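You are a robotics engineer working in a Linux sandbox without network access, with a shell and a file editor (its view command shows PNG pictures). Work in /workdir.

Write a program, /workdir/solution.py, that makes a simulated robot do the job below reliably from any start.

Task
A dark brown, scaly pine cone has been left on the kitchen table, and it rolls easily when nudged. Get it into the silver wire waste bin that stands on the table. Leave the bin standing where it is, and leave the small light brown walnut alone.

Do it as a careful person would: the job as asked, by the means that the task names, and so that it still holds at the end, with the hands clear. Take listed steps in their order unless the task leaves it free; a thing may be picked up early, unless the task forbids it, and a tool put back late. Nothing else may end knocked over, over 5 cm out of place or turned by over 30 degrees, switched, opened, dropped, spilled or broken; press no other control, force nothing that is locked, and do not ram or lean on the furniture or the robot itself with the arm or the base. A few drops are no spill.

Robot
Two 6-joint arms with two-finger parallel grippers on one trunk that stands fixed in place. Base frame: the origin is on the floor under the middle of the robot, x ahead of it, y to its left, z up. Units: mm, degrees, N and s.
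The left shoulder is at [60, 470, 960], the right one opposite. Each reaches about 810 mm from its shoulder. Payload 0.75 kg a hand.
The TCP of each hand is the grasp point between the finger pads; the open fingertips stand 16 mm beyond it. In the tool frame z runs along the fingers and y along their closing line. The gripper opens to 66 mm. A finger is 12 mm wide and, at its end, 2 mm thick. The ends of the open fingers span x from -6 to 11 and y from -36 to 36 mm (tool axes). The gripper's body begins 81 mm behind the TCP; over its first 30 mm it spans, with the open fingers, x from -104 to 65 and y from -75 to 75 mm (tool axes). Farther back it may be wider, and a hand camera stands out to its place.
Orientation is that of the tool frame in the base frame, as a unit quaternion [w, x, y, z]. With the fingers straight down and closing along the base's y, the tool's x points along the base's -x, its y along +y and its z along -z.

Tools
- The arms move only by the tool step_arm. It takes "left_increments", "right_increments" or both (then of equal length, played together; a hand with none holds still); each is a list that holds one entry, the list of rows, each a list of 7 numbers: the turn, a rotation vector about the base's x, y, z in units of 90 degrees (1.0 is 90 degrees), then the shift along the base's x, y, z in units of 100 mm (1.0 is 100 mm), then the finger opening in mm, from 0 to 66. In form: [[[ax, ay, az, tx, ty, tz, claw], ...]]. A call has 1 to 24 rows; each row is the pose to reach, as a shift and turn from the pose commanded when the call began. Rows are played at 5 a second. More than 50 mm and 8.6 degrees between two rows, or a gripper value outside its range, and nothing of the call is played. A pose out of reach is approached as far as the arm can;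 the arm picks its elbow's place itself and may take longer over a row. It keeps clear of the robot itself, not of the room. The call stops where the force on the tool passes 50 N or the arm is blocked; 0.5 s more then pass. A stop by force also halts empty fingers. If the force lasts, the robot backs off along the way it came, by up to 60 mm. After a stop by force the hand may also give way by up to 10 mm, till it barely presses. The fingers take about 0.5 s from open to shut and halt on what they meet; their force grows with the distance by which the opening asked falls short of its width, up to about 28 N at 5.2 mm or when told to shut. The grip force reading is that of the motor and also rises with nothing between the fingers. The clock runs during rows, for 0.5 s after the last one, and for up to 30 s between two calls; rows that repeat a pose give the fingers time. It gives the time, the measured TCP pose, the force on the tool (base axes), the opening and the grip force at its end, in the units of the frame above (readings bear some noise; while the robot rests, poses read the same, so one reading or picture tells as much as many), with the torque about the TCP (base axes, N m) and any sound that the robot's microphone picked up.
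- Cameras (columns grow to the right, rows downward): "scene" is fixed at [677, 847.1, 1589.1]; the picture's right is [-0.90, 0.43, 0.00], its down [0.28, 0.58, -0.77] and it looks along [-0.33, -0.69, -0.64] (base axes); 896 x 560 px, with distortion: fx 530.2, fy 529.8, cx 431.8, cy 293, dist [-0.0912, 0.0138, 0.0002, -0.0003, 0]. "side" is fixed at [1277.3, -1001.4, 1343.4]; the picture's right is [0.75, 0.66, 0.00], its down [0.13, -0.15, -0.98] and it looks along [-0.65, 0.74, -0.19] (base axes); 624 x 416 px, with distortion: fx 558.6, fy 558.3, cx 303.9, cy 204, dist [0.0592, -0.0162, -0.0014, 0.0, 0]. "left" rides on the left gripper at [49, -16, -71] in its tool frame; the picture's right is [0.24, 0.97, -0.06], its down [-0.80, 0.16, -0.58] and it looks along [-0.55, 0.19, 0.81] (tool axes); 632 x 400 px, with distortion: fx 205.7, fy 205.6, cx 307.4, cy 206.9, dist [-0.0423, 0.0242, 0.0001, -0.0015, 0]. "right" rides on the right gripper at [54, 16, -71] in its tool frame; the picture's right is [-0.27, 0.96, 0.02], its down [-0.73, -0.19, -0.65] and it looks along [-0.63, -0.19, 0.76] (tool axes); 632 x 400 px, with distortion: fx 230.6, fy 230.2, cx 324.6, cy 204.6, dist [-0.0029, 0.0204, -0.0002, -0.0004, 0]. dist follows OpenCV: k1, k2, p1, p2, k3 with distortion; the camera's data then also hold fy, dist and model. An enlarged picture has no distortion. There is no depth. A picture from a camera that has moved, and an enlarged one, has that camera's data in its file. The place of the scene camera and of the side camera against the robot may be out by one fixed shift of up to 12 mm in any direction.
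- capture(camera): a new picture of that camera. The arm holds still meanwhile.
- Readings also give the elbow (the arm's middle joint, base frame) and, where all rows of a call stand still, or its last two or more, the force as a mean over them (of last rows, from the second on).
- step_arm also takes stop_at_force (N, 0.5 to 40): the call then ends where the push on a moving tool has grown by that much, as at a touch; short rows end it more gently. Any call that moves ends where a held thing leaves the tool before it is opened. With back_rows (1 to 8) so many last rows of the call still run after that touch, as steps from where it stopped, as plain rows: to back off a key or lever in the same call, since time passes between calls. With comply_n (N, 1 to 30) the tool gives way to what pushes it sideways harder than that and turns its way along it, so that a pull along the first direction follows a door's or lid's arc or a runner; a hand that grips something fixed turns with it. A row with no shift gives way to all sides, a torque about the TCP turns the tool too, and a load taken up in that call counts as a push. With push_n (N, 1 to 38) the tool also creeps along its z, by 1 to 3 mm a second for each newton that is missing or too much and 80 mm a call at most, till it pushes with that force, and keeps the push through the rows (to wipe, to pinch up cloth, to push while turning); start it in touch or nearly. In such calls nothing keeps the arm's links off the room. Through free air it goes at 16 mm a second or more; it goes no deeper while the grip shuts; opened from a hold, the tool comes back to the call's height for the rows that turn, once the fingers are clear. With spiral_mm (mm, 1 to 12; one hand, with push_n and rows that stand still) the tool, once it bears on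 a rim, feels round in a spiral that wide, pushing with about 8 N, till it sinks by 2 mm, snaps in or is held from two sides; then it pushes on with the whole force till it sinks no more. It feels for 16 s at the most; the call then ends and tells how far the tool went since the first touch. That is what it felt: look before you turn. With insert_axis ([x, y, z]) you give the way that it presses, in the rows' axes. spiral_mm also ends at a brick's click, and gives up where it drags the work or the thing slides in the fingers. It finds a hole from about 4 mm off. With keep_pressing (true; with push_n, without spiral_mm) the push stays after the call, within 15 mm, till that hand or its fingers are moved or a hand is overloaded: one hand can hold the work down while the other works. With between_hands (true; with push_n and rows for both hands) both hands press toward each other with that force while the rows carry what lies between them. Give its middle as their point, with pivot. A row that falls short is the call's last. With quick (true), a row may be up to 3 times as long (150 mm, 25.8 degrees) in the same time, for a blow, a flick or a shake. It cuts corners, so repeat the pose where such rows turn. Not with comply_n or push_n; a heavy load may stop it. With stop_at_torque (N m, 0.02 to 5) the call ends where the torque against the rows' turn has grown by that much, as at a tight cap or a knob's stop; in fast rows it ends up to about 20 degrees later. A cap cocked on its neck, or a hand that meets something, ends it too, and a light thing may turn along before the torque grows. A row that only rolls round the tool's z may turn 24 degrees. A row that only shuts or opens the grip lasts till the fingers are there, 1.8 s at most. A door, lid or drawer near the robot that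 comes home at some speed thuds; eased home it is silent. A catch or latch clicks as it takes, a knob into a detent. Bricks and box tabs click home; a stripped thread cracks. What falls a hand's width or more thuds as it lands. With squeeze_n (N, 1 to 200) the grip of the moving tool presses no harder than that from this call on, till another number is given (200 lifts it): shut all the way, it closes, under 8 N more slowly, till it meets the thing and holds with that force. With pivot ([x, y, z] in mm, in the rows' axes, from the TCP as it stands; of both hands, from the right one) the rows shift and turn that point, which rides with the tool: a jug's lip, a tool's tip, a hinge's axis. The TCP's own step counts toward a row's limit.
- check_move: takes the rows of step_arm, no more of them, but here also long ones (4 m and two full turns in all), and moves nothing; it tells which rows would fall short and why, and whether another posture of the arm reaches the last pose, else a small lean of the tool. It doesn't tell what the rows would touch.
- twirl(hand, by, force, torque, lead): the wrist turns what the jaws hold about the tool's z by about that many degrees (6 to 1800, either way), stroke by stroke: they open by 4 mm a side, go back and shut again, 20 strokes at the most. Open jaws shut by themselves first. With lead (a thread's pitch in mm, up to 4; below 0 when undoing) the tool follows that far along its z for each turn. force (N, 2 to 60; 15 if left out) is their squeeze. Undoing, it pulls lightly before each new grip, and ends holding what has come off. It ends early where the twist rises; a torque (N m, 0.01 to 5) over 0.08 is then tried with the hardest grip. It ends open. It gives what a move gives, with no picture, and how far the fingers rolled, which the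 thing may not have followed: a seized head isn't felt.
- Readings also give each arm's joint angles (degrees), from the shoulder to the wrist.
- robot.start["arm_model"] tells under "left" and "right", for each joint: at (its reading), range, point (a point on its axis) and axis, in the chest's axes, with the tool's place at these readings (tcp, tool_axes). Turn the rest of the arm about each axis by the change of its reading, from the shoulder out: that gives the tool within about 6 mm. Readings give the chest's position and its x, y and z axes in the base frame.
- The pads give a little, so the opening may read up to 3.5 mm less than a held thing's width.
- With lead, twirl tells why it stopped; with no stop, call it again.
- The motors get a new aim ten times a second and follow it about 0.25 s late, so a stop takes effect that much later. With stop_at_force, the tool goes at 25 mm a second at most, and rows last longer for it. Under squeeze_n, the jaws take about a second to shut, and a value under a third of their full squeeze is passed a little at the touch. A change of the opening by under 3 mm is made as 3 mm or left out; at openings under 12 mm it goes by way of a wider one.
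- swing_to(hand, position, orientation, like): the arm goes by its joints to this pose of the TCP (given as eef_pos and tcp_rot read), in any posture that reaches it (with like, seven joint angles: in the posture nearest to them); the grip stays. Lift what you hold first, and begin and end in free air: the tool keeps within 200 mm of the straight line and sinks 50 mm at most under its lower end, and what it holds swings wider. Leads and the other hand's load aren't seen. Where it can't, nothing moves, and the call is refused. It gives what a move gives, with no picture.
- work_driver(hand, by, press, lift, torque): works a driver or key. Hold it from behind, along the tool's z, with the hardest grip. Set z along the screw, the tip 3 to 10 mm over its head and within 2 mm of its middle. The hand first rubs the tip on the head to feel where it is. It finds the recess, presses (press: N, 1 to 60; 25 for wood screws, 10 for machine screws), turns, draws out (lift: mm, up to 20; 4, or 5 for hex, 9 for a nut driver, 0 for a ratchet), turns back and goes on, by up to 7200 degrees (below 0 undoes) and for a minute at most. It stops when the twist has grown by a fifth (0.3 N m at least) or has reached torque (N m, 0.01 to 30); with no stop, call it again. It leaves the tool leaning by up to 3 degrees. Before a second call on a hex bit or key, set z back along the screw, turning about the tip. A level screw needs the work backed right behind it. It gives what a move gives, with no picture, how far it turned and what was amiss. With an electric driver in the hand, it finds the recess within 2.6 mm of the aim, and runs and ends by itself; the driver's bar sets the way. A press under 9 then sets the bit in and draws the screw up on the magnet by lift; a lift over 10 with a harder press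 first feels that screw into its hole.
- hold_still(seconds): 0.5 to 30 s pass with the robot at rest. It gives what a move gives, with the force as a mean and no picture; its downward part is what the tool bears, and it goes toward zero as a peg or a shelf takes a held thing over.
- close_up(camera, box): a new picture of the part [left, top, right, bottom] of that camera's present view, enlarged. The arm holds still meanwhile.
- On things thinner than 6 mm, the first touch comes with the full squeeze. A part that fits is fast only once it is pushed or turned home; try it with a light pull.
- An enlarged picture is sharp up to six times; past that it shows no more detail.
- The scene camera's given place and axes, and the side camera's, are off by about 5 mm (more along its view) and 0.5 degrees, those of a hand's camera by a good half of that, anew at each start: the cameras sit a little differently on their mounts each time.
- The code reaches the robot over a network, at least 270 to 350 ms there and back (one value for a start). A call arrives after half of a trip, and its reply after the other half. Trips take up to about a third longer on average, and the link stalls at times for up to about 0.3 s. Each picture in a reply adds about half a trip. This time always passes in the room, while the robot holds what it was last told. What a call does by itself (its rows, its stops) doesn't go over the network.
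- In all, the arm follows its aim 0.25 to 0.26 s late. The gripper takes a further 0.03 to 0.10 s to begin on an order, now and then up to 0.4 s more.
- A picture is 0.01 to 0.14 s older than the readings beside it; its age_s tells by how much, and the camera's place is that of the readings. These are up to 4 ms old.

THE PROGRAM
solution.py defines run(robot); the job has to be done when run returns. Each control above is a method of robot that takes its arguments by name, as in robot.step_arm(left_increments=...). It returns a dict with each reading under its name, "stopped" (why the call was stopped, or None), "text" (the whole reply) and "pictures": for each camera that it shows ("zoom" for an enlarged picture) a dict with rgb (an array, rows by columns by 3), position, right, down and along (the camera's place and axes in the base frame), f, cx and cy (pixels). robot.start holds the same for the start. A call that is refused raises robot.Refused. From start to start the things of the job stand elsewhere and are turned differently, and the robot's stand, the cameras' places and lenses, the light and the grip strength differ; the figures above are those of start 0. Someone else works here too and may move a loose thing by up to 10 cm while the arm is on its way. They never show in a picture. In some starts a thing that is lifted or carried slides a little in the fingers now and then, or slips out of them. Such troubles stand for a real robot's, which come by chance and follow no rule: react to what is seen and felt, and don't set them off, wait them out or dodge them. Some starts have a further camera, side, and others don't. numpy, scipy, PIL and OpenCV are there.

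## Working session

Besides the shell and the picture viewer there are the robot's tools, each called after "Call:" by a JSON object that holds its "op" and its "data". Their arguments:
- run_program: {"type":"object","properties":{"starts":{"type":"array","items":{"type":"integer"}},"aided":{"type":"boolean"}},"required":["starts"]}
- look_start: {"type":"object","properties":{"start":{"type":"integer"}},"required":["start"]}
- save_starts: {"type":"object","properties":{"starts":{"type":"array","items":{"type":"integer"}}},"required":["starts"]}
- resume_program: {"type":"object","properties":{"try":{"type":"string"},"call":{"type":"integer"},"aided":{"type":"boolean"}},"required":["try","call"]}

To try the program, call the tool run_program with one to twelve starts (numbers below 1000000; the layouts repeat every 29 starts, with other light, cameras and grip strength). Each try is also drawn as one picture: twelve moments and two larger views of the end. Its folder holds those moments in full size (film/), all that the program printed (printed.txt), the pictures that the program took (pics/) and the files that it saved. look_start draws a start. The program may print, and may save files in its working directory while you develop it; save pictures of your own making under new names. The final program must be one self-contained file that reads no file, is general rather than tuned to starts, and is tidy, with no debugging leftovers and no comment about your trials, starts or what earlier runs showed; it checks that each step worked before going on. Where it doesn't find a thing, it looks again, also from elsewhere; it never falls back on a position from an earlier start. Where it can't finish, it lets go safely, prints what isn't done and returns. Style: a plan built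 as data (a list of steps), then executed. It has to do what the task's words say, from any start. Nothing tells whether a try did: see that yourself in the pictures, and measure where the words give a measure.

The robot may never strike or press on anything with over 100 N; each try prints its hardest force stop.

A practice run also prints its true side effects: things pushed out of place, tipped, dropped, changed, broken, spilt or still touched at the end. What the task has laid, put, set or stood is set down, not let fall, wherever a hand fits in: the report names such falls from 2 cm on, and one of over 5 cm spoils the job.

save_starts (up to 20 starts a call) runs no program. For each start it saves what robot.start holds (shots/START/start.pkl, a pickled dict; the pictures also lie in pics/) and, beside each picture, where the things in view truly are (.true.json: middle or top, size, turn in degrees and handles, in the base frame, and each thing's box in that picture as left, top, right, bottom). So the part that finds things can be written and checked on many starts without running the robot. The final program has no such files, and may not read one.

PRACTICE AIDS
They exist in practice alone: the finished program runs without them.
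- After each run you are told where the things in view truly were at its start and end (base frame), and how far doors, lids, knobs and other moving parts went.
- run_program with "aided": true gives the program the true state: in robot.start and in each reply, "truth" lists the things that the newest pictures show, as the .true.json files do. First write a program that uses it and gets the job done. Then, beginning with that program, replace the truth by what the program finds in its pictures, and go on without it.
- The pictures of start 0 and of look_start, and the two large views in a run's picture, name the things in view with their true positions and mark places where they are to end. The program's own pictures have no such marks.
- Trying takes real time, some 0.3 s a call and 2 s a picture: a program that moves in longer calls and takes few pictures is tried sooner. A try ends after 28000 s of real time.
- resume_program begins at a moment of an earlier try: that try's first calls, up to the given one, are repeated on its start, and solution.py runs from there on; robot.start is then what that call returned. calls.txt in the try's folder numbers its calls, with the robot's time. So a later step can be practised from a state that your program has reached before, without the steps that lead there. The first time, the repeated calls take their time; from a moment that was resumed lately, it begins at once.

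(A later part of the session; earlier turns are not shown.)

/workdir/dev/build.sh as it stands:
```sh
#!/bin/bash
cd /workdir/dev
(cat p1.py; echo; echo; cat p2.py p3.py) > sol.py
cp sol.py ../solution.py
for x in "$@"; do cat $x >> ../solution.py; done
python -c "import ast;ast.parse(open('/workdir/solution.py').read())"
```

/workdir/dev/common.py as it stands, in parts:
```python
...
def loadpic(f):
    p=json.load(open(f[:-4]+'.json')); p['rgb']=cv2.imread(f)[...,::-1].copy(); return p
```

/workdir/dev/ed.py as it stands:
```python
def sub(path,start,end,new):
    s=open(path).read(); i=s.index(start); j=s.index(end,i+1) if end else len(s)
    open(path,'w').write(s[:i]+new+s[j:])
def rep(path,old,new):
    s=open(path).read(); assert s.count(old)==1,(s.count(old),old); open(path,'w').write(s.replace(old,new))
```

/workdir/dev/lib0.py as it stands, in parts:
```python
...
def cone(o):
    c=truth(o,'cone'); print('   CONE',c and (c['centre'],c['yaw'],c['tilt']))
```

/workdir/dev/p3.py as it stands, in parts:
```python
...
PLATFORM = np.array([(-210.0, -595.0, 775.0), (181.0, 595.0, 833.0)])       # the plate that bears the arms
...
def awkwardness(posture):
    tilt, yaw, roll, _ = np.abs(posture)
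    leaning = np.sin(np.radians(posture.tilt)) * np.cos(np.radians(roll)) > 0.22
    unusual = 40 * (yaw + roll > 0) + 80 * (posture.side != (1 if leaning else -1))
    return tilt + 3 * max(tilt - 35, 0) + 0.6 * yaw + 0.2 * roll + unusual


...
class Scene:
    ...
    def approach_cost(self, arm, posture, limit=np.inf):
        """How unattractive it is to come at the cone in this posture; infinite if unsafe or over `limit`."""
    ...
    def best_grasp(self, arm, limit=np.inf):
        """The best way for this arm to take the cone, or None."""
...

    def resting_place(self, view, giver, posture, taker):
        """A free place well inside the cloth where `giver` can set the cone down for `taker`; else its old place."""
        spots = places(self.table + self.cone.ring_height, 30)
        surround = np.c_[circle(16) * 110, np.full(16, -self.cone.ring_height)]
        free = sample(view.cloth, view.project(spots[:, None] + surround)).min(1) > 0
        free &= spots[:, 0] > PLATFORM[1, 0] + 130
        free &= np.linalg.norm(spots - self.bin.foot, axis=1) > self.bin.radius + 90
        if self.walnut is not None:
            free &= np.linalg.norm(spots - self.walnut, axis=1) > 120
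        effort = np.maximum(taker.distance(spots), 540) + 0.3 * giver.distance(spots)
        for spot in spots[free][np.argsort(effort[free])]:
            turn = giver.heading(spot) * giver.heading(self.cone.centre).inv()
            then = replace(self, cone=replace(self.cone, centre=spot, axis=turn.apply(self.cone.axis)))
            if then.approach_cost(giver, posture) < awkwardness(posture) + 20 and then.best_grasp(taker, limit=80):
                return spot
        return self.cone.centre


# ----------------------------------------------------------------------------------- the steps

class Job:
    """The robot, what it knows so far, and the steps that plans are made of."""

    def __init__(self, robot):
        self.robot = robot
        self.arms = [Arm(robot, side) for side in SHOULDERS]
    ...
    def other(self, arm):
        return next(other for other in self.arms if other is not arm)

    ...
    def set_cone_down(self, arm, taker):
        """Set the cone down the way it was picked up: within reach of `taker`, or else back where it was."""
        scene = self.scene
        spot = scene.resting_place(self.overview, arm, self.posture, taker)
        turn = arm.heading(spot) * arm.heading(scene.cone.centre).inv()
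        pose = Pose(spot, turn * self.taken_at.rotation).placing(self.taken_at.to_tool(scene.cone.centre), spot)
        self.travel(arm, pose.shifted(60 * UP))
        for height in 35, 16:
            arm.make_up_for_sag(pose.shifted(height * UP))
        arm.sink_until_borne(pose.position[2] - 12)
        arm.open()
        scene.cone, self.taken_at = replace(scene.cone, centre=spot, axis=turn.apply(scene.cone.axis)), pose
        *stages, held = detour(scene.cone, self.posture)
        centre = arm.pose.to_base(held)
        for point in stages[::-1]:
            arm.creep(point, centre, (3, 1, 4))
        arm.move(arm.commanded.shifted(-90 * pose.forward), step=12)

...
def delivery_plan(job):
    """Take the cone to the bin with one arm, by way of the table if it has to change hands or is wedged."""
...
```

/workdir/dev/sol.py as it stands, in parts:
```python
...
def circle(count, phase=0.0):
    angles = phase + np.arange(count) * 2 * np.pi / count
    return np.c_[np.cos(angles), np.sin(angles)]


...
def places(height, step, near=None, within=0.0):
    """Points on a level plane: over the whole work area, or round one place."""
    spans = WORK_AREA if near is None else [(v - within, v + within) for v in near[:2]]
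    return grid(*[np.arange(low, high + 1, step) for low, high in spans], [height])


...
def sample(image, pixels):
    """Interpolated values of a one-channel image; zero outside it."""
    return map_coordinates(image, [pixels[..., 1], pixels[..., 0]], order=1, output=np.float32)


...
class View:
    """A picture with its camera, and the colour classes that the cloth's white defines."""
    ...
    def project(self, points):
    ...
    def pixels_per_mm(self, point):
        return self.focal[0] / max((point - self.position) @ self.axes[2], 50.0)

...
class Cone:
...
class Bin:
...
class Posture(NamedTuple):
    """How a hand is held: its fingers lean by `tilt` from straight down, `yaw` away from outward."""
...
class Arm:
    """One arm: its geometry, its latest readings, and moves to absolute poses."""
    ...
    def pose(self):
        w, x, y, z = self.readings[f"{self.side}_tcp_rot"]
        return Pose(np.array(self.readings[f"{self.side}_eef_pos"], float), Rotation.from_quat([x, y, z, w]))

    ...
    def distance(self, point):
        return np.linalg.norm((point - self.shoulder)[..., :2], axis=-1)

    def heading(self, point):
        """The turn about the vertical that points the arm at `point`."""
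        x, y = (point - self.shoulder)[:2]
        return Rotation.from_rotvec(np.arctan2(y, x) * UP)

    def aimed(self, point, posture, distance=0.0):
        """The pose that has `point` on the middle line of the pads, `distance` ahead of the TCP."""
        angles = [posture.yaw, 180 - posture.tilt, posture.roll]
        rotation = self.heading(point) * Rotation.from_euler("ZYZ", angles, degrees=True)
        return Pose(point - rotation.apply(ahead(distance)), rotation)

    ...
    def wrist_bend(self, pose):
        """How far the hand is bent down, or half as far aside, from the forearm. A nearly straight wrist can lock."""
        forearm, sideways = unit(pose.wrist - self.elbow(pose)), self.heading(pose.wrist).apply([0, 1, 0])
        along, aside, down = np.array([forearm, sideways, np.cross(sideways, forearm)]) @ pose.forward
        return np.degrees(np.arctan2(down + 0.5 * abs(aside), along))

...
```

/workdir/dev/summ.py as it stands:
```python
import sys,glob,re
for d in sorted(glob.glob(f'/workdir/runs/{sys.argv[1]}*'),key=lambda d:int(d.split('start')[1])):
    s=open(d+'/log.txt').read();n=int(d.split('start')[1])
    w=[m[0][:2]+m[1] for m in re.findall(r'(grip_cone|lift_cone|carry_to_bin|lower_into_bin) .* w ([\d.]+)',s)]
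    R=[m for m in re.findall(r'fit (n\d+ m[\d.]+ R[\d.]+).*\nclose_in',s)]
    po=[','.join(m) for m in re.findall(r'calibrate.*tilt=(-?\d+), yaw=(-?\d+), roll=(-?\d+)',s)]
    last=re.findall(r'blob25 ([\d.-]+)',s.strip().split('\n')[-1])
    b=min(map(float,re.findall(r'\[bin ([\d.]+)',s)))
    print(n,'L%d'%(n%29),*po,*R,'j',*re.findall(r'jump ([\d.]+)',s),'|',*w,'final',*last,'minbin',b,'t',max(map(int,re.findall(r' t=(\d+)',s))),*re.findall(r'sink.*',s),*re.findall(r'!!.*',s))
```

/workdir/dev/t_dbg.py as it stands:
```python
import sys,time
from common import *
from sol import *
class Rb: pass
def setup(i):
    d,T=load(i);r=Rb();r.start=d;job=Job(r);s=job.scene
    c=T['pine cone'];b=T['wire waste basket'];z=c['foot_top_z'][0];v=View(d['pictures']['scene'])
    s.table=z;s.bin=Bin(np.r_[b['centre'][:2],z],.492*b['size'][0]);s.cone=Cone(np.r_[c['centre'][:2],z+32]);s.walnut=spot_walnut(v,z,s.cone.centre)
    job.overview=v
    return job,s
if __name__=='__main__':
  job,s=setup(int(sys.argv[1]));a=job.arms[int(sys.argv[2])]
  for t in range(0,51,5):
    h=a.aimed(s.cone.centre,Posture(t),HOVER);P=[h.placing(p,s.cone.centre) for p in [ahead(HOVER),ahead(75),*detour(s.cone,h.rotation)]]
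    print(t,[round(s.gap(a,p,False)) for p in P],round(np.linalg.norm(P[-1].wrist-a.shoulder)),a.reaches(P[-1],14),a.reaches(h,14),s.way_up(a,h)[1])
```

```bash
cd /workdir/dev; ls ../runs/029_start146/pics | head -40; cat > t_rest.py <<'E'
from t_dbg import *
job,s=setup(1)
import glob
f=sorted(glob.glob('../runs/029_start146/pics/*scene.png'))[3]
v=View(loadpic(f))
s.table=754.6;s.bin=Bin(np.array([491.4,231.9,754.6]),131.7);s.cone=Cone(np.array([579.5,-35.5,783.8]),radius=33.6,slimness=0.89);s.walnut=np.array([529.3,-267.3,766.])
giver,taker=job.arms[1],job.arms[0];posture=Posture(35,0,0,1)
spots = places(s.table + s.cone.ring_height, 30)
surround = np.c_[circle(16) * 110, np.full(16, -s.cone.ring_height)]
free = sample(v.cloth, v.project(spots[:, None] + surround)).min(1) > 0
free &= spots[:, 0] > PLATFORM[1, 0] + 130
free &= np.linalg.norm(spots - s.bin.foot, axis=1) > s.bin.radius + 90
free &= np.linalg.norm(spots - s.walnut, axis=1) > 120
effort = np.maximum(taker.distance(spots), 540) + 0.3 * giver.distance(spots)
for spot in spots[free][np.argsort(effort[free])][:30]:
    then = replace(s, cone=replace(s.cone, centre=spot))
    g=giver.aimed(spot,posture)
    print(spot,round(giver.distance(spot)),round(taker.distance(spot)),'bend',round(giver.wrist_bend(g)),[round(min(999,then.approach_cost(giver, Posture(t,0,0,1)))) for t in (35,30,25,20)],then.best_grasp(taker))
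E
python t_rest.py; grep -h "sink\|set_cone_down" -A0 ../runs/0{18,23,25,27,29,30}*/log.txt | cut -c1-150
```

```text
000_left.json
000_left.png
000_right.json
000_right.png
000_scene.json
000_scene.png
000_side.json
000_side.png
003_scene.json
003_scene.png
006_scene.json
006_scene.png
008_scene.json
008_scene.png
010_right.json
010_right.png
013_scene.json
013_scene.png
015_right.json
015_right.png
020_right.json
020_right.png
025_right.json
025_right.png
037_right.json
037_right.png
093_scene.json
093_scene.png
094_scene.json
094_scene.png
095_scene.json
095_scene.png
096_scene.json
096_scene.png
097_scene.json
097_scene.png
098_scene.json
098_scene.png
099_scene.json
099_scene.png
[330.     0.   783.31] 542 542 bend 8 [999, 999, 25, 20] Grasp(cost=np.float64(0.0), posture=Posture(tilt=0, yaw=0, roll=0, side=-1))
[330.    30.   783.31] 568 516 bend 12 [999, 30, 25, 35] Grasp(cost=np.float64(0.0), posture=Posture(tilt=0, yaw=0, roll=0, side=-1))
[360.    30.   783.31] 583 533 bend 14 [999, 33, 58, 82] Grasp(cost=np.float64(17.339780319386406), posture=Posture(tilt=-5, yaw=0, roll=0, side=-1))
[330.    60.   783.31] 595 491 bend 16 [999, 42, 65, 87] Grasp(cost=np.float64(32.87498090905441), posture=Posture(tilt=-10, yaw=0, roll=0, side=-1))
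[330.   -30.   783.31] 516 568 bend 5 [999, 999, 25, 20] Grasp(cost=np.float64(5.0), posture=Posture(tilt=5, yaw=0, roll=0, side=-1))
[360.     0.   783.31] 558 558 bend 11 [999, 999, 25, 20] Grasp(cost=np.float64(0.0), posture=Posture(tilt=0, yaw=0, roll=0, side=-1))
[390.    30.   783.31] 599 550 bend 17 [999, 70, 95, 999] Grasp(cost=np.float64(65.19612285544758), posture=Posture(tilt=0, yaw=0, roll=0, side=-1))
[330.   -60.   783.31] 491 595 bend 1 [999, 999, 999, 20] Grasp(cost=np.float64(10.0), posture=Posture(tilt=10, yaw=0, roll=0, side=-1))
[360.   -30.   783.31] 533 583 bend 7 [999, 999, 25, 20] Grasp(cost=np.float64(5.0), posture=Posture(tilt=5, yaw=0, roll=0, side=-1))
[390.     0.   783.31] 574 574 bend 13 [999, 30, 25, 48] Grasp(cost=np.float64(29.298728092977093), posture=Posture(tilt=5, yaw=0, roll=0, side=-1))
[360.   -60.   783.31] 508 609 bend 4 [999, 999, 25, 20] Grasp(cost=np.float64(10.0), posture=Posture(tilt=10, yaw=0, roll=0, side=-1))
[330.   -90.   783.31] 466 622 bend -2 [999, 999, 999, 20] Grasp(cost=np.float64(15.0), posture=Posture(tilt=15, yaw=0, roll=0, side=1))
[390.   -30.   783.31] 550 599 bend 9 [999, 999, 25, 20] Grasp(cost=np.float64(10.0), posture=Posture(tilt=10, yaw=0, roll=0, side=-1))
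[420.     0.   783.31] 592 592 bend 16 [999, 30, 44, 65] Grasp(cost=np.float64(52.09904574302767), posture=Posture(tilt=5, yaw=0, roll=0, side=-1))
[360.   -90.   783.31] 484 635 bend 1 [999, 999, 999, 20] Grasp(cost=np.float64(20.0), posture=Posture(tilt=20, yaw=0, roll=0, side=1))
[ 330.   -120.    783.31] 442 649 bend -5 [999, 999, 999, 20] Grasp(cost=np.float64(25.0), posture=Posture(tilt=25, yaw=0, roll=0, side=1))
[390.   -60.   783.31] 526 624 bend 6 [999, 999, 25, 20] Grasp(cost=np.float64(15.0), posture=Posture(tilt=15, yaw=0, roll=0, side=1))
[420.   -30.   783.31] 569 616 bend 12 [999, 30, 25, 20] Grasp(cost=np.float64(47.95193017630453), posture=Posture(tilt=10, yaw=0, roll=0, side=-1))
[450.     0.   783.31] 611 611 bend 19 [999, 33, 52, 70] Grasp(cost=np.float64(101.0), posture=Posture(tilt=25, yaw=60, roll=0, side=1))
[ 360.   -120.    783.31] 461 662 bend -2 [999, 999, 999, 20] Grasp(cost=np.float64(30.0), posture=Posture(tilt=30, yaw=0, roll=0, side=1))
[390.   -90.   783.31] 503 650 bend 3 [999, 999, 25, 20] Grasp(cost=np.float64(25.0), posture=Posture(tilt=25, yaw=0, roll=0, side=1))
[ 330.   -150.    783.31] 419 676 bend -7 [999, 999, 999, 999] Grasp(cost=np.float64(31.062116671690774), posture=Posture(tilt=30, yaw=0, roll=0, side=1))
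[420.   -60.   783.31] 546 641 bend 9 [999, 999, 25, 20] Grasp(cost=np.float64(20.148244461542433), posture=Posture(tilt=20, yaw=0, roll=0, side=1))
[330.   390.   783.31] 901 282 bend 52 [999, 999, 999, 999] Grasp(cost=np.float64(66.03080501257188), posture=Posture(tilt=5, yaw=0, roll=-30, side=-1))
[450.   -30.   783.31] 588 634 bend 15 [999, 30, 25, 20] Grasp(cost=np.float64(83.0), posture=Posture(tilt=25, yaw=30, roll=0, side=1))
[480.     0.   783.31] 630 630 bend 22 [35, 31, 47, 61] Grasp(cost=np.float64(125.80062856909001), posture=Posture(tilt=35, yaw=60, roll=0, side=1))
[ 390.   -120.    783.31] 481 676 bend 0 [999, 999, 999, 20] Grasp(cost=np.float64(30.0), posture=Posture(tilt=30, yaw=0, roll=0, side=1))
[ 360.   -150.    783.31] 439 689 bend -5 [999, 999, 999, 20] Grasp(cost=np.float64(35.0), posture=Posture(tilt=35, yaw=0, roll=0, side=1))
[ 330.   -180.    783.31] 396 704 bend -10 [999, 999, 999, 999] Grasp(cost=np.float64(55.0), posture=Posture(tilt=40, yaw=0, roll=0, side=1))
[420.   -90.   783.31] 523 666 bend 6 [999, 999, 25, 20] Grasp(cost=np.float64(30.0), posture=Posture(tilt=30, yaw=0, roll=0, side=1))
   sink 16.5 13.3 11.1 9.2 6.4 4.0 1.7 0.4 -0.5 -1.1 -5.4 -6.0 -6.2 -7.0 tilt 38.1
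--
set_cone_down 0.5s right t=83 [325.2  90.4 817.7] miss [ -5.7   1.  -26.1] w 65.9 
--
   sink 16.7 14.2 11.6 9.5 7.5 4.9 2.9 1.6 -0.9 -5.0 -6.4 -9.4 -9.7 -9.6 -9.8 tilt 15.7
--
set_cone_down 0.1s left t=261 [405.5 263.4 808.8] miss [-6.5  1.  -9.6] w 66.0 
--
   sink 16.5 13.5 10.7 9.3 8.7 7.0 2.0 0.4 -0.2 -0.5 tilt 15.7
--
set_cone_down 0.1s right t=88 [330.2  -5.2 905.2] miss [ -2.9  -0.7 -21. ] w 66.1 
--
   sink 15.8 13.3 11.2 9.2 6.2 4.3 0.9 0.4 0.2 0.1 tilt 11.8
--
set_cone_down 0.1s right t=188 [331.1 -32.1 901.5] miss [ -6.1   1.1 -24.9] w 66.0 
--
   sink 16.2 13.9 11.6 9.4 7.5 5.3 2.2 0.7 -0.2 -0.3 tilt 15.0
--
set_cone_down 0.1s right t=157 [327.   -8.2 905. ] miss [ 0.8 -1.5 -8.7] w 66.0 
--
   sink 15.4 12.5 10.3 6.9 6.3 3.8 2.0 -0.5 -4.0 -4.7 -5.0 -5.7 tilt 21.6
--
set_cone_down 0.1s right t=144 [318.9 -16.3 905.3] miss [ -2.    1.2 -18.4] w 66.1 
--
   sink 17.0 15.6 14.8 12.4 9.0 5.4 3.8 1.3 -0.3 -0.6 -0.6 tilt 21.9
--
set_cone_down 0.1s right t=90 [317.1 -14.4 906.7] miss [ -1.7   0.3 -19.6] w 65.8 
--
   sink 20.2 16.9 16.8 14.2 12.8 9.8 7.5 4.7 2.2 1.3 0.8 0.0 tilt 39.0
--
set_cone_down 0.8s right t=104 [536.4 -69.7 899.1] miss [ -1.7  -0.7 -24.4] w 66.0 
--
   sink 17.1 16.6 13.7 9.9 8.2 5.4 1.7 -0.3 -1.4 -1.5 -1.9 tilt 22.5
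--
set_cone_down 0.1s right t=106 [321.9 -16.7 905.4] miss [ -1.9   2.  -18.1] w 66.0 
--
   sink 14.2 11.2 8.4 6.6 4.8 2.1 -0.2 -0.7 -1.6 -2.0 tilt 21.2
--
set_cone_down 0.1s right t=93 [318.6 -18.4 904. ] miss [ -1.3   1.3 -18.7] w 66.1 
```

```bash
cd /workdir/dev; python - <<'E'
from ed import *
sub('p3.py','    def resting_place','# ----------------------------------------------------------------------------------- the steps','''    def resting_place(self, view, giver, posture, taker):
        """A free place well inside the cloth where `giver` can set the cone down for `taker`; else its old place.

        Also gives the turn that the hand, which took the cone in `posture`, makes on the way there.
        """
        spots = places(self.table + self.cone.ring_height, 30)
        surround = np.c_[circle(16) * 110, np.full(16, -self.cone.ring_height)]
        from_rim = np.linalg.norm(spots - self.bin.foot, axis=1) - self.bin.radius
        free = sample(view.cloth, view.project(spots[:, None] + surround)).min(1) > 0
        free &= (spots[:, 0] > PLATFORM[1, 0] + 130) & (from_rim > 90)
        if self.walnut is not None:
            free &= np.linalg.norm(spots - self.walnut, axis=1) > 120
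        effort = np.maximum(taker.distance(spots), 540) + 0.3 * giver.distance(spots) - np.minimum(from_rim, 190)
        taken = giver.aimed(self.cone.centre, posture).rotation
        yaws = sorted(range(-60, 61, 20), key=abs)
        for less_tilt, spot, yaw in product((0, 15), spots[free][np.argsort(effort[free])][:30], yaws):
            new = posture._replace(tilt=posture.tilt - less_tilt, yaw=yaw)
            turn = giver.aimed(spot, new).rotation * taken.inv()
            then = replace(self, cone=replace(self.cone, centre=spot, axis=turn.apply(self.cone.axis)))
            if then.approach_cost(giver, new) < awkwardness(new) + 20 and then.best_grasp(taker, limit=80):
                return spot, turn
        return self.cone.centre, Rotation.identity()


''')
rep('p3.py','''        spot = scene.resting_place(self.overview, arm, self.posture, taker)
        turn = arm.heading(spot) * arm.heading(scene.cone.centre).inv()
''','''        spot, turn = scene.resting_place(self.overview, arm, self.posture, taker)
''')
E
./build.sh xlog.py
cat > t_plan.py <<'E'
from t_dbg import *
from multiprocessing import Pool
def one(i):
    rng=np.random.default_rng(i);out=[]
    for k in range(N):
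        job,s=setup(i)
        if k:
            e=rng.normal(0,9,3)*[1,1,0.4];s.table+=e[2];s.bin.foot+=e+rng.normal(0,4,3)*[1,1,0];s.cone.centre+=e
        t=time.time()
        try: P=delivery_plan(job)
        except Setback as e: out.append('FAIL %s'%e);continue
        a=P[2].arguments[0];g=s.best_grasp(a);o='%s%d(%d,%d,%d,%d)'%(a.side[0],g.cost,*g.posture)
        if any(p.action.__name__=='set_cone_down' for p in P):
            t=time.time();sp,turn=s.resting_place(job.overview,a,g.posture,job.other(a))
            e=(a.heading(sp).inv()*turn*a.aimed(s.cone.centre,g.posture).rotation).as_euler('ZYZ',degrees=True)
            o+='>%s[%d,%d y%d t%d %.1fs]'%('OLD' if turn.magnitude()==0 else '',*sp[:2],round(e[0]),round(180-e[1]),time.time()-t))
        out.append(o)
    return i,*out
N=int(sys.argv[1])
with Pool(2) as p:
    for r in p.imap(one,[int(a) for a in sys.argv[2:]] or range(29)): print(*r,flush=True)
E
python t_plan.py 8
cat > xzoom.py <<'E'

def _zoom(arm,tag):
    r=arm.robot
    for cam in ('scene',):
        v=View(r.start['pictures'][cam]);c=v.project(arm.pose.position);h=75*v.pixels_per_mm(arm.pose.position)
        p=r.close_up(camera=cam,box=[int(c[0]-h*1.3),int(c[1]-h),int(c[0]+h*1.3),int(c[1]+h)])
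    r.capture(camera=arm.side)
_o2=Arm.open
_Z=[0]
def _open2(self):
    h=self.holding and self.pose.position[2]<820
    if h: _zoom(self,'before');_Z[0]=3
    _o2(self)
    if h: _zoom(self,'after')
Arm.open=_open2
_c2=Arm.creep
def _creep2(self,*a):
    m=_c2(self,*a)
    if _Z[0]: _Z[0]-=1;_zoom(self,'')
    return m
Arm.creep=_creep2
_g2=Job.grip_cone
def _grip2(self,arm):
    _zoom(arm,'');_g2(self,arm);_zoom(arm,'')
Job.grip_cone=_grip2
E
./build.sh xlog.py xzoom.py
```

```text
  File "/workdir/dev/t_plan.py", line 16
    o+='>%s[%d,%d y%d t%d %.1fs]'%('OLD' if turn.magnitude()==0 else '',*sp[:2],round(e[0]),round(180-e[1]),time.time()-t))
                                                                                                                          ^
SyntaxError: unmatched ')'
```

```bash
cd /workdir/dev; sed -i 's/time.time()-t))$/time.time()-t)/' t_plan.py; python t_plan.py 8
```

```text
0 l20(20,0,0,1) l20(20,0,0,1) l20(20,0,0,1) l20(20,0,0,1) l20(20,0,0,1) l20(20,0,0,1) l20(20,0,0,1) l20(20,0,0,1)
1 r35(35,0,0,1)>[330,-30 y-40 t35 0.0s] r35(35,0,0,1)>[330,-30 y-40 t35 0.0s] r35(35,0,0,1)>[330,-30 y-40 t35 0.0s] r30(30,0,0,1)>[330,-30 y-20 t30 0.0s] r30(30,0,0,1)>[330,-30 y-20 t30 0.0s] r25(25,0,0,1) r35(35,0,0,1)>[330,0 y-20 t35 0.0s] r30(30,0,0,1)
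2 l5(5,0,0,-1) l5(5,0,0,-1) l5(5,0,0,-1) l5(5,0,0,-1) l5(5,0,0,-1) l0(0,0,0,-1) l5(5,0,0,-1) l5(5,0,0,-1)
3 r0(0,0,0,-1) r0(0,0,0,-1) r0(0,0,0,-1) r0(0,0,0,-1) r0(0,0,0,-1) r0(0,0,0,-1) r0(0,0,0,-1) r0(0,0,0,-1)
4 r85(10,0,45,-1) r97(10,0,45,-1) r81(10,0,45,-1) r94(10,0,45,-1) r82(10,0,30,-1) r71(10,0,30,-1) r79(10,0,45,-1) r76(10,0,30,-1)
5 l38(10,0,0,-1) l47(15,0,0,1) l46(10,0,0,-1) l27(5,0,0,-1) l39(10,0,0,-1) l35(10,0,0,-1) l36(10,0,0,-1) l52(15,0,0,1)
6 l15(15,0,0,1) l15(15,0,0,1) l15(15,0,0,1) l10(10,0,0,-1) l10(10,0,0,-1) l10(10,0,0,-1) l15(15,0,0,1) l10(10,0,0,-1)
7 r0(0,0,0,-1) r0(0,0,0,-1) r0(0,0,0,-1) r0(0,0,0,-1) r0(0,0,0,-1) r0(0,0,0,-1) r0(0,0,0,-1) r0(0,0,0,-1)
8 r30(30,0,0,1) r25(25,0,0,1) r30(30,0,0,1) r35(35,0,0,1) r30(30,0,0,1) r30(30,0,0,1) r25(25,0,0,1) r30(30,0,0,1)
9 r0(0,0,0,-1) r0(0,0,0,-1) r0(0,0,0,-1) r0(0,0,0,-1) r0(0,0,0,-1) r0(0,0,0,-1) r0(0,0,0,-1) r0(0,0,0,-1)
10 r0(0,0,0,-1) r0(0,0,0,-1) r0(0,0,0,-1) r0(0,0,0,-1) r0(0,0,0,-1) r0(0,0,0,-1) r0(0,0,0,-1) r0(0,0,0,-1)
11 r20(20,0,0,1) r20(20,0,0,1) r20(20,0,0,1) r20(20,0,0,1) r20(20,0,0,1) r15(15,0,0,1) r45(25,0,0,1) r20(20,0,0,1)
12 l5(5,0,0,-1) l10(10,0,0,-1) l5(5,0,0,-1) l10(10,0,0,-1) l5(5,0,0,-1) l7(5,0,0,-1) l5(5,0,0,-1) l7(5,0,0,-1)
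13 l46(0,0,-30,-1) l5(5,0,0,-1) l0(0,0,0,-1) l46(0,0,-30,-1) l0(0,0,0,-1) l46(0,0,-30,-1) l15(15,0,0,1) l43(0,0,-15,-1)
14 r0(0,0,0,-1) r0(0,0,0,-1) r0(0,0,0,-1) r0(0,0,0,-1) r0(0,0,0,-1) r0(0,0,0,-1) r0(0,0,0,-1) r0(0,0,0,-1)
15 l20(20,0,0,1) l15(15,0,0,1) l10(10,0,0,-1) l20(20,0,0,1) l20(20,0,0,1) l20(20,0,0,1) l20(20,0,0,1) l20(20,0,0,1)
16 l10(10,0,0,-1) l10(10,0,0,-1) l10(10,0,0,-1) l9(5,0,0,-1) l5(5,0,0,-1) l10(10,0,0,-1) l15(15,0,0,1) l10(10,0,0,-1)
17 r15(15,0,0,1)>[330,-30 y0 t15 0.0s] r15(15,0,0,1)>[330,-30 y0 t15 0.0s] r10(10,0,0,-1) r10(10,0,0,-1)>[330,-30 y0 t10 0.0s] r15(15,0,0,1)>[330,-30 y0 t15 0.0s] r15(15,0,0,1)>[330,-30 y0 t15 0.0s] r10(10,0,0,-1)>[330,-30 y0 t10 0.0s] r15(15,0,0,1)>[330,-30 y0 t15 0.0s]
18 l5(5,0,0,-1) l5(5,0,0,-1) l5(5,0,0,-1) l5(5,0,0,-1) l5(5,0,0,-1) l5(5,0,0,-1) l5(5,0,0,-1) l0(0,0,0,-1)
19 r0(0,0,0,-1) r0(0,0,0,-1) r0(0,0,0,-1) r0(0,0,0,-1) r0(0,0,0,-1) r0(0,0,0,-1) r0(0,0,0,-1) r0(0,0,0,-1)
20 r5(5,0,0,-1) r5(5,0,0,-1)>[330,-30 y0 t5 0.0s] r5(5,0,0,-1) r0(0,0,0,-1) r5(5,0,0,-1) r5(5,0,0,-1) r5(5,0,0,-1) r5(5,0,0,-1)
21 r0(0,0,0,-1) r0(0,0,0,-1) r0(0,0,0,-1) r0(0,0,0,-1) r0(0,0,0,-1) r0(0,0,0,-1) r0(0,0,0,-1) r0(0,0,0,-1)
22 l0(0,0,0,-1) l0(0,0,0,-1) l0(0,0,0,-1) l0(0,0,0,-1) l0(0,0,0,-1) l0(0,0,0,-1) l0(0,0,0,-1) l0(0,0,0,-1)
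23 l57(5,0,60,-1) l57(5,0,60,-1) l51(5,0,-30,-1) l55(0,0,75,-1) l60(5,0,75,-1) l63(5,0,90,-1) l60(5,0,75,-1) l57(5,0,60,-1)
24 r19(10,0,0,-1) r21(10,0,0,-1) r18(10,0,0,-1) r25(25,0,0,1) r38(10,0,0,-1) r31(25,0,0,1) r23(10,0,0,-1) r23(10,0,0,-1)
25 l30(30,0,0,1) l30(30,0,0,1) l35(35,0,0,1) l35(35,0,0,1) l30(30,0,0,1) l30(30,0,0,1) l25(25,0,0,1) l35(35,0,0,1)
26 r0(0,0,0,-1) r0(0,0,0,-1) r0(0,0,0,-1) r0(0,0,0,-1) r0(0,0,0,-1) r0(0,0,0,-1) r0(0,0,0,-1) r0(0,0,0,-1)
27 r15(15,0,0,1)>[330,0 y0 t15 0.0s] l86(45,0,0,1) l87(40,0,0,1) r10(10,0,0,-1)>[330,0 y0 t10 0.0s] r15(15,0,0,1)>[330,0 y0 t15 0.0s] l81(40,0,0,1) l76(40,0,0,1) r20(20,0,0,1)>[330,0 y0 t20 0.0s]
28 r20(20,0,0,1)>[330,-30 y0 t20 0.0s] r15(15,0,0,1)>[330,-30 y0 t15 0.0s] r15(15,0,0,1)>[330,-30 y0 t15 0.0s] r15(15,0,0,1)>[330,-30 y0 t15 0.0s] r20(20,0,0,1)>[330,0 y0 t20 0.0s] r20(20,0,0,1)>[330,0 y0 t20 0.0s] r15(15,0,0,1)>[330,-30 y0 t15 0.0s] r20(20,0,0,1)>[330,-30 y0 t20 0.0s]
```

Call:
{"op": "run_program", "data": {"starts": [146,175,162,173], "aided": true}}

```text
start 146: the program ran to its end; ended at 193 s after 129 calls; force stops 0; side effects: none; picture: runs/031_start146/film.png
truly, at the start (base frame, mm): pine cone middle [581.0, -32.0, 793.0], turned 33.0 degrees; wire waste basket middle [502.0, 234.0, 899.0], turned -8.0 degrees
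truly, at the end (base frame, mm): pine cone middle [550.0, 193.0, 798.0], turned 46.0 degrees; wire waste basket middle [503.0, 233.0, 899.0], turned -8.0 degrees
Done: the pine cone lies in the bin.

start 175: the program ran to its end; ended at 454 s after 274 calls; force stops 0; side effects: none; picture: runs/031_start175/film.png
truly, at the start (base frame, mm): pine cone middle [581.0, -32.0, 793.0], turned 33.0 degrees; wire waste basket middle [502.0, 234.0, 899.0], turned -8.0 degrees
truly, at the end (base frame, mm): pine cone middle [525.0, 289.0, 791.0], turned -68.0 degrees; wire waste basket middle [502.0, 234.0, 899.0], turned -8.0 degrees
Setback: the cone sticks between the fingers.
Setback: the cone sticks between the fingers.
Done: the pine cone lies in the bin.

start 162: the program ran to its end; ended at 202 s after 130 calls; force stops 0; side effects: none; picture: runs/031_start162/film.png
truly, at the start (base frame, mm): pine cone middle [588.0, -155.0, 781.0], turned 4.0 degrees; wire waste basket middle [541.0, 198.0, 889.0], turned -21.0 degrees
truly, at the end (base frame, mm): pine cone middle [540.0, 215.0, 779.0], turned 0.0 degrees; wire waste basket middle [541.0, 198.0, 889.0], turned -21.0 degrees
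Setback: the right hand cannot reach into the bin.
Done: the pine cone lies in the bin.

start 173: the program ran to its end; ended at 179 s after 112 calls; force stops 0; side effects: none; picture: runs/031_start173/film.png
truly, at the start (base frame, mm): pine cone middle [530.0, -58.0, 794.0], turned 6.0 degrees; wire waste basket middle [471.0, 246.0, 887.0], turned -1.0 degrees
truly, at the end (base frame, mm): pine cone middle [426.0, 233.0, 784.0], turned 73.0 degrees; wire waste basket middle [471.0, 246.0, 887.0], turned -1.0 degrees
Done: the pine cone lies in the bin.
```

```bash
cd /workdir/dev; python summ.py 031; cut -c1-220 ../runs/031_start175/log.txt | grep -v "track_bin\|clear_hand"; ls ../runs/031_start173/pics | grep png | tr '\n' ' '; cat pics.py; python pics.py 031 'zoom' 9 210
```

```text
146 L1 35,0,0 5,0,0 n33 m0.52 R33.6 n48 m0.46 R33.9 j 13.8 2.9 0.5 4.1 2.8 0.3 | gr64.5 li64.2 gr63.6 li63.6 ca61.6 lo59.8 final 0.73 0.73 minbin 0.184 t 192 sink 14.9 13.0 10.1 7.5 3.7 3.2 3.0 3.2 tilt 36.5
162 L17 15,0,0 0,0,0 n48 m0.46 R32.2 n48 m0.40 R32.1 j 4.7 1.0 0.3 4.9 0.5 0.1 | gr59.4 li59.4 gr61.3 li61.3 ca61.3 lo61.3 final 0.84 0.88 minbin 0.188 t 202 sink 15.0 11.3 9.2 6.8 5.0 2.8 0.3 -1.2 -1.8 -2.8 -3.6 tilt 16.5 !! carry_to_bin Setback('the right hand cannot reach into the bin')
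173 L28 20,0,0 5,0,0 n48 m0.41 R29.3 n48 m0.53 R28.7 j 13.6 2.7 0.7 8.2 2.5 0.2 | gr53.7 li53.7 gr55.8 li55.8 ca55.8 lo55.8 final 0.75 0.75 minbin 0.132 t 178 sink 15.4 12.9 10.4 8.9 5.1 3.2 0.8 -0.1 -0.8 -1.1 tilt 21.5
175 L1 35,0,0 5,0,0 0,0,0 0,0,0 n34 m0.44 R33.6 n48 m0.35 R33.9 n48 m0.41 R33.4 n48 m0.34 R33.7 j 7.6 2.5 0.7 4.0 2.1 0.3 4.7 0.6 1.1 7.7 3.2 0.4 | gr63.6 li62.6 gr64.3 li64.3 ca64.3 lo64.3 gr64.3 li63.9 ca63.9 lo63.9 gr59.3 li59.3 ca59.3 lo59.3 final 0.84 0.80 minbin 0.169 t 454 sink 15.5 12.5 10.1 8.4 6.2 4.4 4.0 4.0 tilt 37.7 sink 20.6 18.6 15.5 13.3 9.4 8.1 5.9 3.4 2.8 2.4 1.5 tilt 6.5 sink 20.1 18.0 15.6 13.6 10.9 7.4 6.0 4.7 4.0 3.7 tilt 1.8 !! let_cone_go Setback('the cone sticks between the fingers') !! let_cone_go Setback('the cone sticks between the fingers')
 [bin 0.195] find_bin 5.8s [498.8 230.  750. ] R130.4 None None
 [blob25 1.00]  [blob13 1.00] find_cone 0.0s cone [583.2 -38.4 782. ] [0. 0. 1.] wal [ 535.7 -263.4  766. ] None
 [blob25 1.00]  [blob13 0.12]  m0.48 m0.91 m0.85 m0.93 m0.95 m0.79 m0.80hover_over_cone 4.7s right t=22 [517.  -90.7 906.6] miss [-1.6  1.8 -0.6] w 66.0  cone [585.2 -34.2 782. ] [ 0. -0.  1.] wal [ 535.7 -263.4  766. ] 
   creep 5s [ 4.  0. 90.] miss [-0.   0.2 -2.9] tilt 37.1
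   fit n37 m0.42 R33.4 sl0.90 [578.1 -36.4 783.8] [ 0. -0.  1.] [-0.9  0.2 -0.4] jump 7.6
   creep 4s [ 4.  0. 55.] miss [-0.   1.   0.3] tilt 36.6
   fit n36 m0.47 R33.8 sl0.89 [580.1 -35.6 782.4] [ 0. -0.  1.] [-0.5  0.5 -0. ] jump 2.5
   creep 4s [ 4.  0. 42.] miss [-1.3 -0.4 -0.8] tilt 36.5
   fit n34 m0.44 R33.6 sl0.90 [579.8 -35.9 782.9] [ 0. -0.  1.] [-0.5  0.4 -0. ] jump 0.7
close_in 0.2s right t=40 [562.6 -49.2 817.3] miss [-6.   2.1 -8.1] w 66.0 
   creep 2s [24.   0.  33.6] miss [-0.5 -0.4  1.3] tilt 41.5
   creep 2s [26.   0.  15.6] miss [-1.6  0.  -0.4] tilt 42.5
   creep 2s [22.   0.  -1.4] miss [ 1.  -0.2 -0.1] tilt 42.8
   creep 2s [ 4.   0.  -1.4] miss [0.3 0.5 0.6] tilt 37.5
straddle_cone 0.0s right t=47 [583.3 -33.5 785.1] miss [-6.   1.9 -9.1] w 66.0 
   shut 63.6  
 [blob25 1.00] calibrate 0.0s [492.8 232.9 753.4] R130.4 None [-6.  3.  0.] cone [579.8 -35.9 782.9] [ 0. -0.  1.] wal [ 535.7 -263.4  766. ] Posture(tilt=35, yaw=0, roll=0, side=1)
grip_cone 0.0s right t=50 [582.9 -33.9 784.8] miss [-6.6  1.8 -9.4] w 63.6 
lift_cone 0.0s right t=57 [ 595.1  -28.  1104.5] miss [  6.6  -1.4 -40.3] w 62.6 
   sink 15.5 12.5 10.1 8.4 6.2 4.4 4.0 4.0 tilt 37.7
   open 66.0  
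   creep 6s [22.   0.  -1.4] miss [-0.4  0.3 -0.9] tilt 41.4
   creep 3s [26.   0.  15.6] miss [ 2.4 -0.7 -0.2] tilt 41.7
   creep 3s [24.   0.  33.6] miss [0.9 0.4 0.2] tilt 40.9
set_cone_down 0.2s right t=90 [275.1 -47.3 898.5] miss [ -1.4   0.1 -14.2] w 66.0 
   shut 0.0  
   open 66.0  
 [blob25 1.00]  [blob13 1.00]  m0.39 m0.38 m0.37 m0.83 m0.36 m0.37 m0.35hover_over_cone 4.3s left t=115 [322.8 -19.  927.8] miss [-4.  -1.1 -4.8] w 66.0  cone [309.2 -40.  785.4] [0. 0. 1.] wal [ 541.7 -280.   769.4] Pos
   creep 4s [ 4.  0. 90.] miss [ 3.1 -1.9  4.2] tilt 6.0
   fit n48 m0.39 R34.2 sl0.92 [311.4 -37.1 787.1] [0.  0.1 1. ] [-2.6  1.8  0.2] jump 4.0
   creep 4s [ 4.  0. 55.] miss [ 0.3 -0.4  0.2] tilt 5.3
   fit n48 m0.39 R33.9 sl0.90 [312.9 -34.8 789.2] [0. 0. 1.] [-2.6  2.2 -0.1] jump 2.1
   creep 2s [ 4.  0. 42.] miss [1.2 0.  1.9] tilt 5.5
   fit n48 m0.35 R33.9 sl0.89 [313.1 -34.2 789.3] [0. 0. 1.] [-2.7  2.1 -0.1] jump 0.3
close_in 0.2s left t=129 [313.5 -35.3 832.4] miss [-2.  -2.9 -0.4] w 66.0 
   creep 6s [-16.    0.   33.5] miss [-0.4 -0.4 -0.5] tilt 0.3
   creep 6s [-18.    0.   15.5] miss [ 0.2  0.2 -0.5] tilt 0.9
   creep 1s [-14.    0.   -1.5] miss [-0.6 -0.2  0.8] tilt 0.4
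   creep 2s [ 4.   0.  -1.5] miss [-0.9 -0.3  0.4] tilt 4.7
straddle_cone 0.0s left t=143 [316.5 -34.7 788.4] miss [-5.5 -2.2 -3.5] w 66.0 
   shut 64.3  
 [blob25 1.00] calibrate 0.0s [484.  234.6 759.7] R129.9 None [-16.8   6.6   0. ] cone [313.1 -34.2 789.3] [0. 0. 1.] wal [ 541.7 -280.   769.4] Posture(tilt=5, yaw=0, roll=0, side=-1)
grip_cone 0.0s left t=146 [317.3 -35.9 788.4] miss [-4.  -2.  -3.5] w 64.3 
lift_cone 0.0s left t=153 [ 322.9  -42.8 1111.3] miss [  4.6  -0.1 -30.4] w 64.3 
carry_to_bin 2.3s left t=156 [ 535.5  205.  1121.5] miss [  5.4  -0.9 -21.1] w 64.3 
lower_into_bin 0.1s left t=164 [532.5 205.  953.1] miss [-2.1 -0.4  0.5] w 64.3 
   open 66.0  
   rock 66.0  
   rock 66.0  
   rock 66.0  
   shut 65.1  
!! let_cone_go Setback('the cone sticks between the fingers')
 [bin 0.169] find_bin 5.5s [487.8 230.7 759.7] R129.2 None [-16.8   6.6   0. ]
find_cone 0.0s cone [313.1 -34.2 789.3] [0. 0. 1.] wal [ 541.7 -280.   769.4] Posture(tilt=5, yaw=0, roll=0, side=-1)
   sink 20.6 18.6 15.5 13.3 9.4 8.1 5.9 3.4 2.8 2.4 1.5 tilt 6.5
   open 66.0  
   creep 3s [-14.    0.   -1.5] miss [-0.9 -0.1 -3. ] tilt 0.8
   creep 6s [-18.    0.   15.5] miss [-1.4 -0.3  1.1] tilt 0.6
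   creep 3s [-16.    0.   33.5] miss [ 0.7  0.7 -1.3] tilt 0.9
set_cone_down 0.3s left t=222 [325.8  14.8 906.7] miss [ -4.9   1.2 -27.5] w 66.0 
   shut 0.0  
   open 66.0  
 [blob25 1.00]  [blob13 0.99]  m0.46 m0.48 m0.42 m0.81 m0.40 m0.44 m0.44hover_over_cone 4.4s left t=248 [328.8  -1.1 935.3] miss [-3.6 -1.6 -4. ] w 66.0  cone [329.   -7.  791.7] [-0. -0.  1.] wal [ 534.  -272.   775.7] 
   creep 5s [ 4.  0. 90.] miss [ 0.8 -0.1 -0.6] tilt 2.0
   fit n48 m0.42 R33.4 sl0.94 [331.8  -4.  789.4] [-0.1 -0.   1. ] [-2.9  1.9 -0.1] jump 4.7
   creep 4s [ 4.  0. 55.] miss [-1.5 -0.4 -2.2] tilt 1.0
   fit n48 m0.44 R33.5 sl0.91 [333.2  -2.5 789.7] [-0.  0.  1.] [-2.7  2.  -0.2] jump 0.6
   creep 2s [ 4.  0. 42.] miss [-1.   0.   1.9] tilt 1.1
   fit n48 m0.41 R33.4 sl0.90 [333.6  -1.7 790.7] [-0.  0.  1.] [-2.8  2.1 -0.1] jump 1.1
close_in 0.2s left t=263 [334.1  -2.7 831.7] miss [-3.2 -1.5 -1.7] w 66.0 
   creep 8s [-16.    0.   33.6] miss [-1.5  0.1 -0.3] tilt 3.8
   creep 5s [-18.    0.   15.6] miss [ 0.5 -0.1 -1.6] tilt 4.3
   creep 3s [-14.    0.   -1.4] miss [ 2.2 -0.2  0.6] tilt 3.5
   creep 6s [ 4.   0.  -1.4] miss [-1.5 -0.2 -1.3] tilt 0.9
straddle_cone 0.1s left t=284 [336.6  -1.7 788. ] miss [-3.5  0.8 -2.5] w 66.0 
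   shut 64.3  
 [blob25 1.00] calibrate 0.0s [486.6 233.1 761.3] R129.1 None [-18.   9.   0.] cone [333.6  -1.7 790.7] [-0.  0.  1.] wal [ 534.  -272.   775.7] Posture(tilt=0, yaw=0, roll=0, side=-1)
grip_cone 0.0s left t=286 [336.3  -1.8 788. ] miss [-3.6  0.5 -2.5] w 64.3 
lift_cone 0.0s left t=293 [ 339.8   -9.4 1114.4] miss [  4.8  -0.4 -26.7] w 63.9 
carry_to_bin 2.5s left t=296 [ 537.2  204.1 1122.7] miss [  5.   -0.8 -19.6] w 63.9 
lower_into_bin 0.1s left t=304 [532.2 206.6 955.5] miss [-2.  -0.4  1.4] w 63.9 
   open 66.0  
   rock 66.0  
   rock 66.0  
   rock 66.0  
   shut 64.9  
!! let_cone_go Setback('the cone sticks between the fingers')
 [bin 0.172] find_bin 5.7s [487.7 231.8 761.3] R128.9 None [-18.   9.   0.]
find_cone 0.0s cone [333.6  -1.7 790.7] [-0.  0.  1.] wal [ 534.  -272.   775.7] Posture(tilt=0, yaw=0, roll=0, side=-1)
   sink 20.1 18.0 15.6 13.6 10.9 7.4 6.0 4.7 4.0 3.7 tilt 1.8
   open 66.0  
   creep 6s [-14.    0.   -1.4] miss [-2.2 -1.  -2.7] tilt 4.1
   creep 4s [-18.    0.   15.6] miss [-0.6 -0.6 -1.3] tilt 4.7
   creep 3s [-16.    0.   33.6] miss [ 1.1 -0.8 -0. ] tilt 3.9
set_cone_down 0.3s left t=365 [333.9   9.1 912. ] miss [ -4.8   0.7 -28.9] w 66.0 
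   shut 0.0  
   open 65.8  
 [blob25 1.00]  [blob13 1.00]  m0.29 m0.30 m0.36 m0.91 m0.30 m0.34 m0.34hover_over_cone 4.8s left t=391 [328.4  -1.8 933.5] miss [-3.2 -2.3 -7.2] w 65.8  cone [332.   -7.  793.3] [-0. -0.  1.] wal [ 532.  -272.   777.3] 
   creep 5s [ 4.  0. 90.] miss [2.4 0.2 0.4] tilt 2.4
   fit n48 m0.30 R34.1 sl0.96 [334.3  -7.1 785.9] [ 0. -0.  1.] [-1.9  2.1 -0.3] jump 7.7
   creep 3s [ 4.  0. 55.] miss [ 1.1 -0.4 -0.4] tilt 2.5
   fit n48 m0.34 R33.8 sl0.90 [335.8  -4.4 789. ] [-0.  0.  1.] [-2.4  2.2 -0.3] jump 3.2
   creep 2s [ 4.  0. 42.] miss [ 2.1 -0.   1.5] tilt 2.6
   fit n48 m0.34 R33.7 sl0.91 [335.9  -3.8 789.3] [0. 0. 1.] [-2.5  2.2 -0.3] jump 0.4
close_in 0.2s left t=405 [337.7  -7.3 831.4] miss [-3.  -1.8 -0.3] w 65.8 
   creep 4s [-16.    0.   33.3] miss [-1.2 -0.4  0.4] tilt 3.2
   creep 4s [-18.    0.   15.3] miss [-1.8  0.3 -2.3] tilt 4.5
   creep 5s [-14.    0.   -1.7] miss [ 0.8 -0.3 -1.2] tilt 3.1
   creep 2s [ 4.   0.  -1.7] miss [-0.8 -0.1 -1.7] tilt 1.6
straddle_cone 0.0s left t=420 [339.2  -4.7 786.1] miss [-3.8  0.1 -2.5] w 65.8 
   shut 59.3  
 [blob25 1.00] calibrate 0.0s [488.6 231.1 759.6] R128.9 None [-17.   8.   0.] cone [335.9  -3.8 789.3] [0. 0. 1.] wal [ 532.  -272.   777.3] Posture(tilt=0, yaw=0, roll=0, side=-1)
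grip_cone 0.0s left t=423 [339.7  -5.6 785.9] miss [-2.8  0.1 -2.7] w 59.3 
lift_cone 0.0s left t=429 [ 344.   -12.7 1112.2] miss [  5.5   0.2 -26.8] w 59.3 
carry_to_bin 2.2s left t=432 [ 539.   201.3 1120.2] miss [  5.4  -1.4 -19.9] w 59.3 
lower_into_bin 0.1s left t=440 [531.2 206.5 954.3] miss [-3.1 -1.   1.9] w 59.3 
   open 66.0 thud T
   shut 0.0  
let_cone_go 0.0s left t=445 [532.  207.5 953.4] miss [-2.9  0.2  1. ] w 0.0 
   open 66.0  
 [bin 0.197] find_bin 5.1s [487.7 232.2 759.6] R129.1 None [-17.   8.   0.]
 [blob25 0.84]  [blob25 0.80]  [blob13 0.43] find_cone 0.0s cone [515.4 281.8 791.6] [0. 0. 1.] wal [ 532.  -272.   777.3] Posture(tilt=0, yaw=0, roll=0, side=-1)
000_left.png 000_right.png 000_scene.png 000_side.png 003_scene.png 006_scene.png 008_scene.png 010_right.png 015_right.png 020_right.png 023_right.png 036_zoom.png 037_right.png 039_zoom.png 040_right.png 059_zoom.png 060_right.png 062_zoom.png 063_right.png 066_zoom.png 067_right.png 071_zoom.png 072_right.png 075_zoom.png 076_right.png 086_scene.png 088_scene.png 090_left.png 094_left.png 098_left.png 102_left.png 115_zoom.png 116_left.png 118_zoom.png 119_left.png 124_scene.png 134_scene.png import sys
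from common import *
run=glob.glob(f'/workdir/runs/{sys.argv[1]}*')[0]
pat=sys.argv[2] if len(sys.argv)>2 else ''
cols=int(sys.argv[3]) if len(sys.argv)>3 else 3
w=int(sys.argv[4]) if len(sys.argv)>4 else 560
import re
fs=[f for f in sorted(glob.glob(run+'/pics/*.png')+glob.glob(run+'/dbg*.png')) if re.search(pat,os.path.basename(f)) and not os.path.basename(f).startswith('000')]
ims=[]
for f in fs:
    im=cv2.imread(f)[...,::-1].copy(); cv2.putText(im,os.path.basename(f)[:-4],(5,22),0,0.7,(255,0,255),2); ims.append(im)
sheet(ims,cols,'/workdir/dev/v.png',(w,int(w*0.64)))
print(len(fs))
9
```

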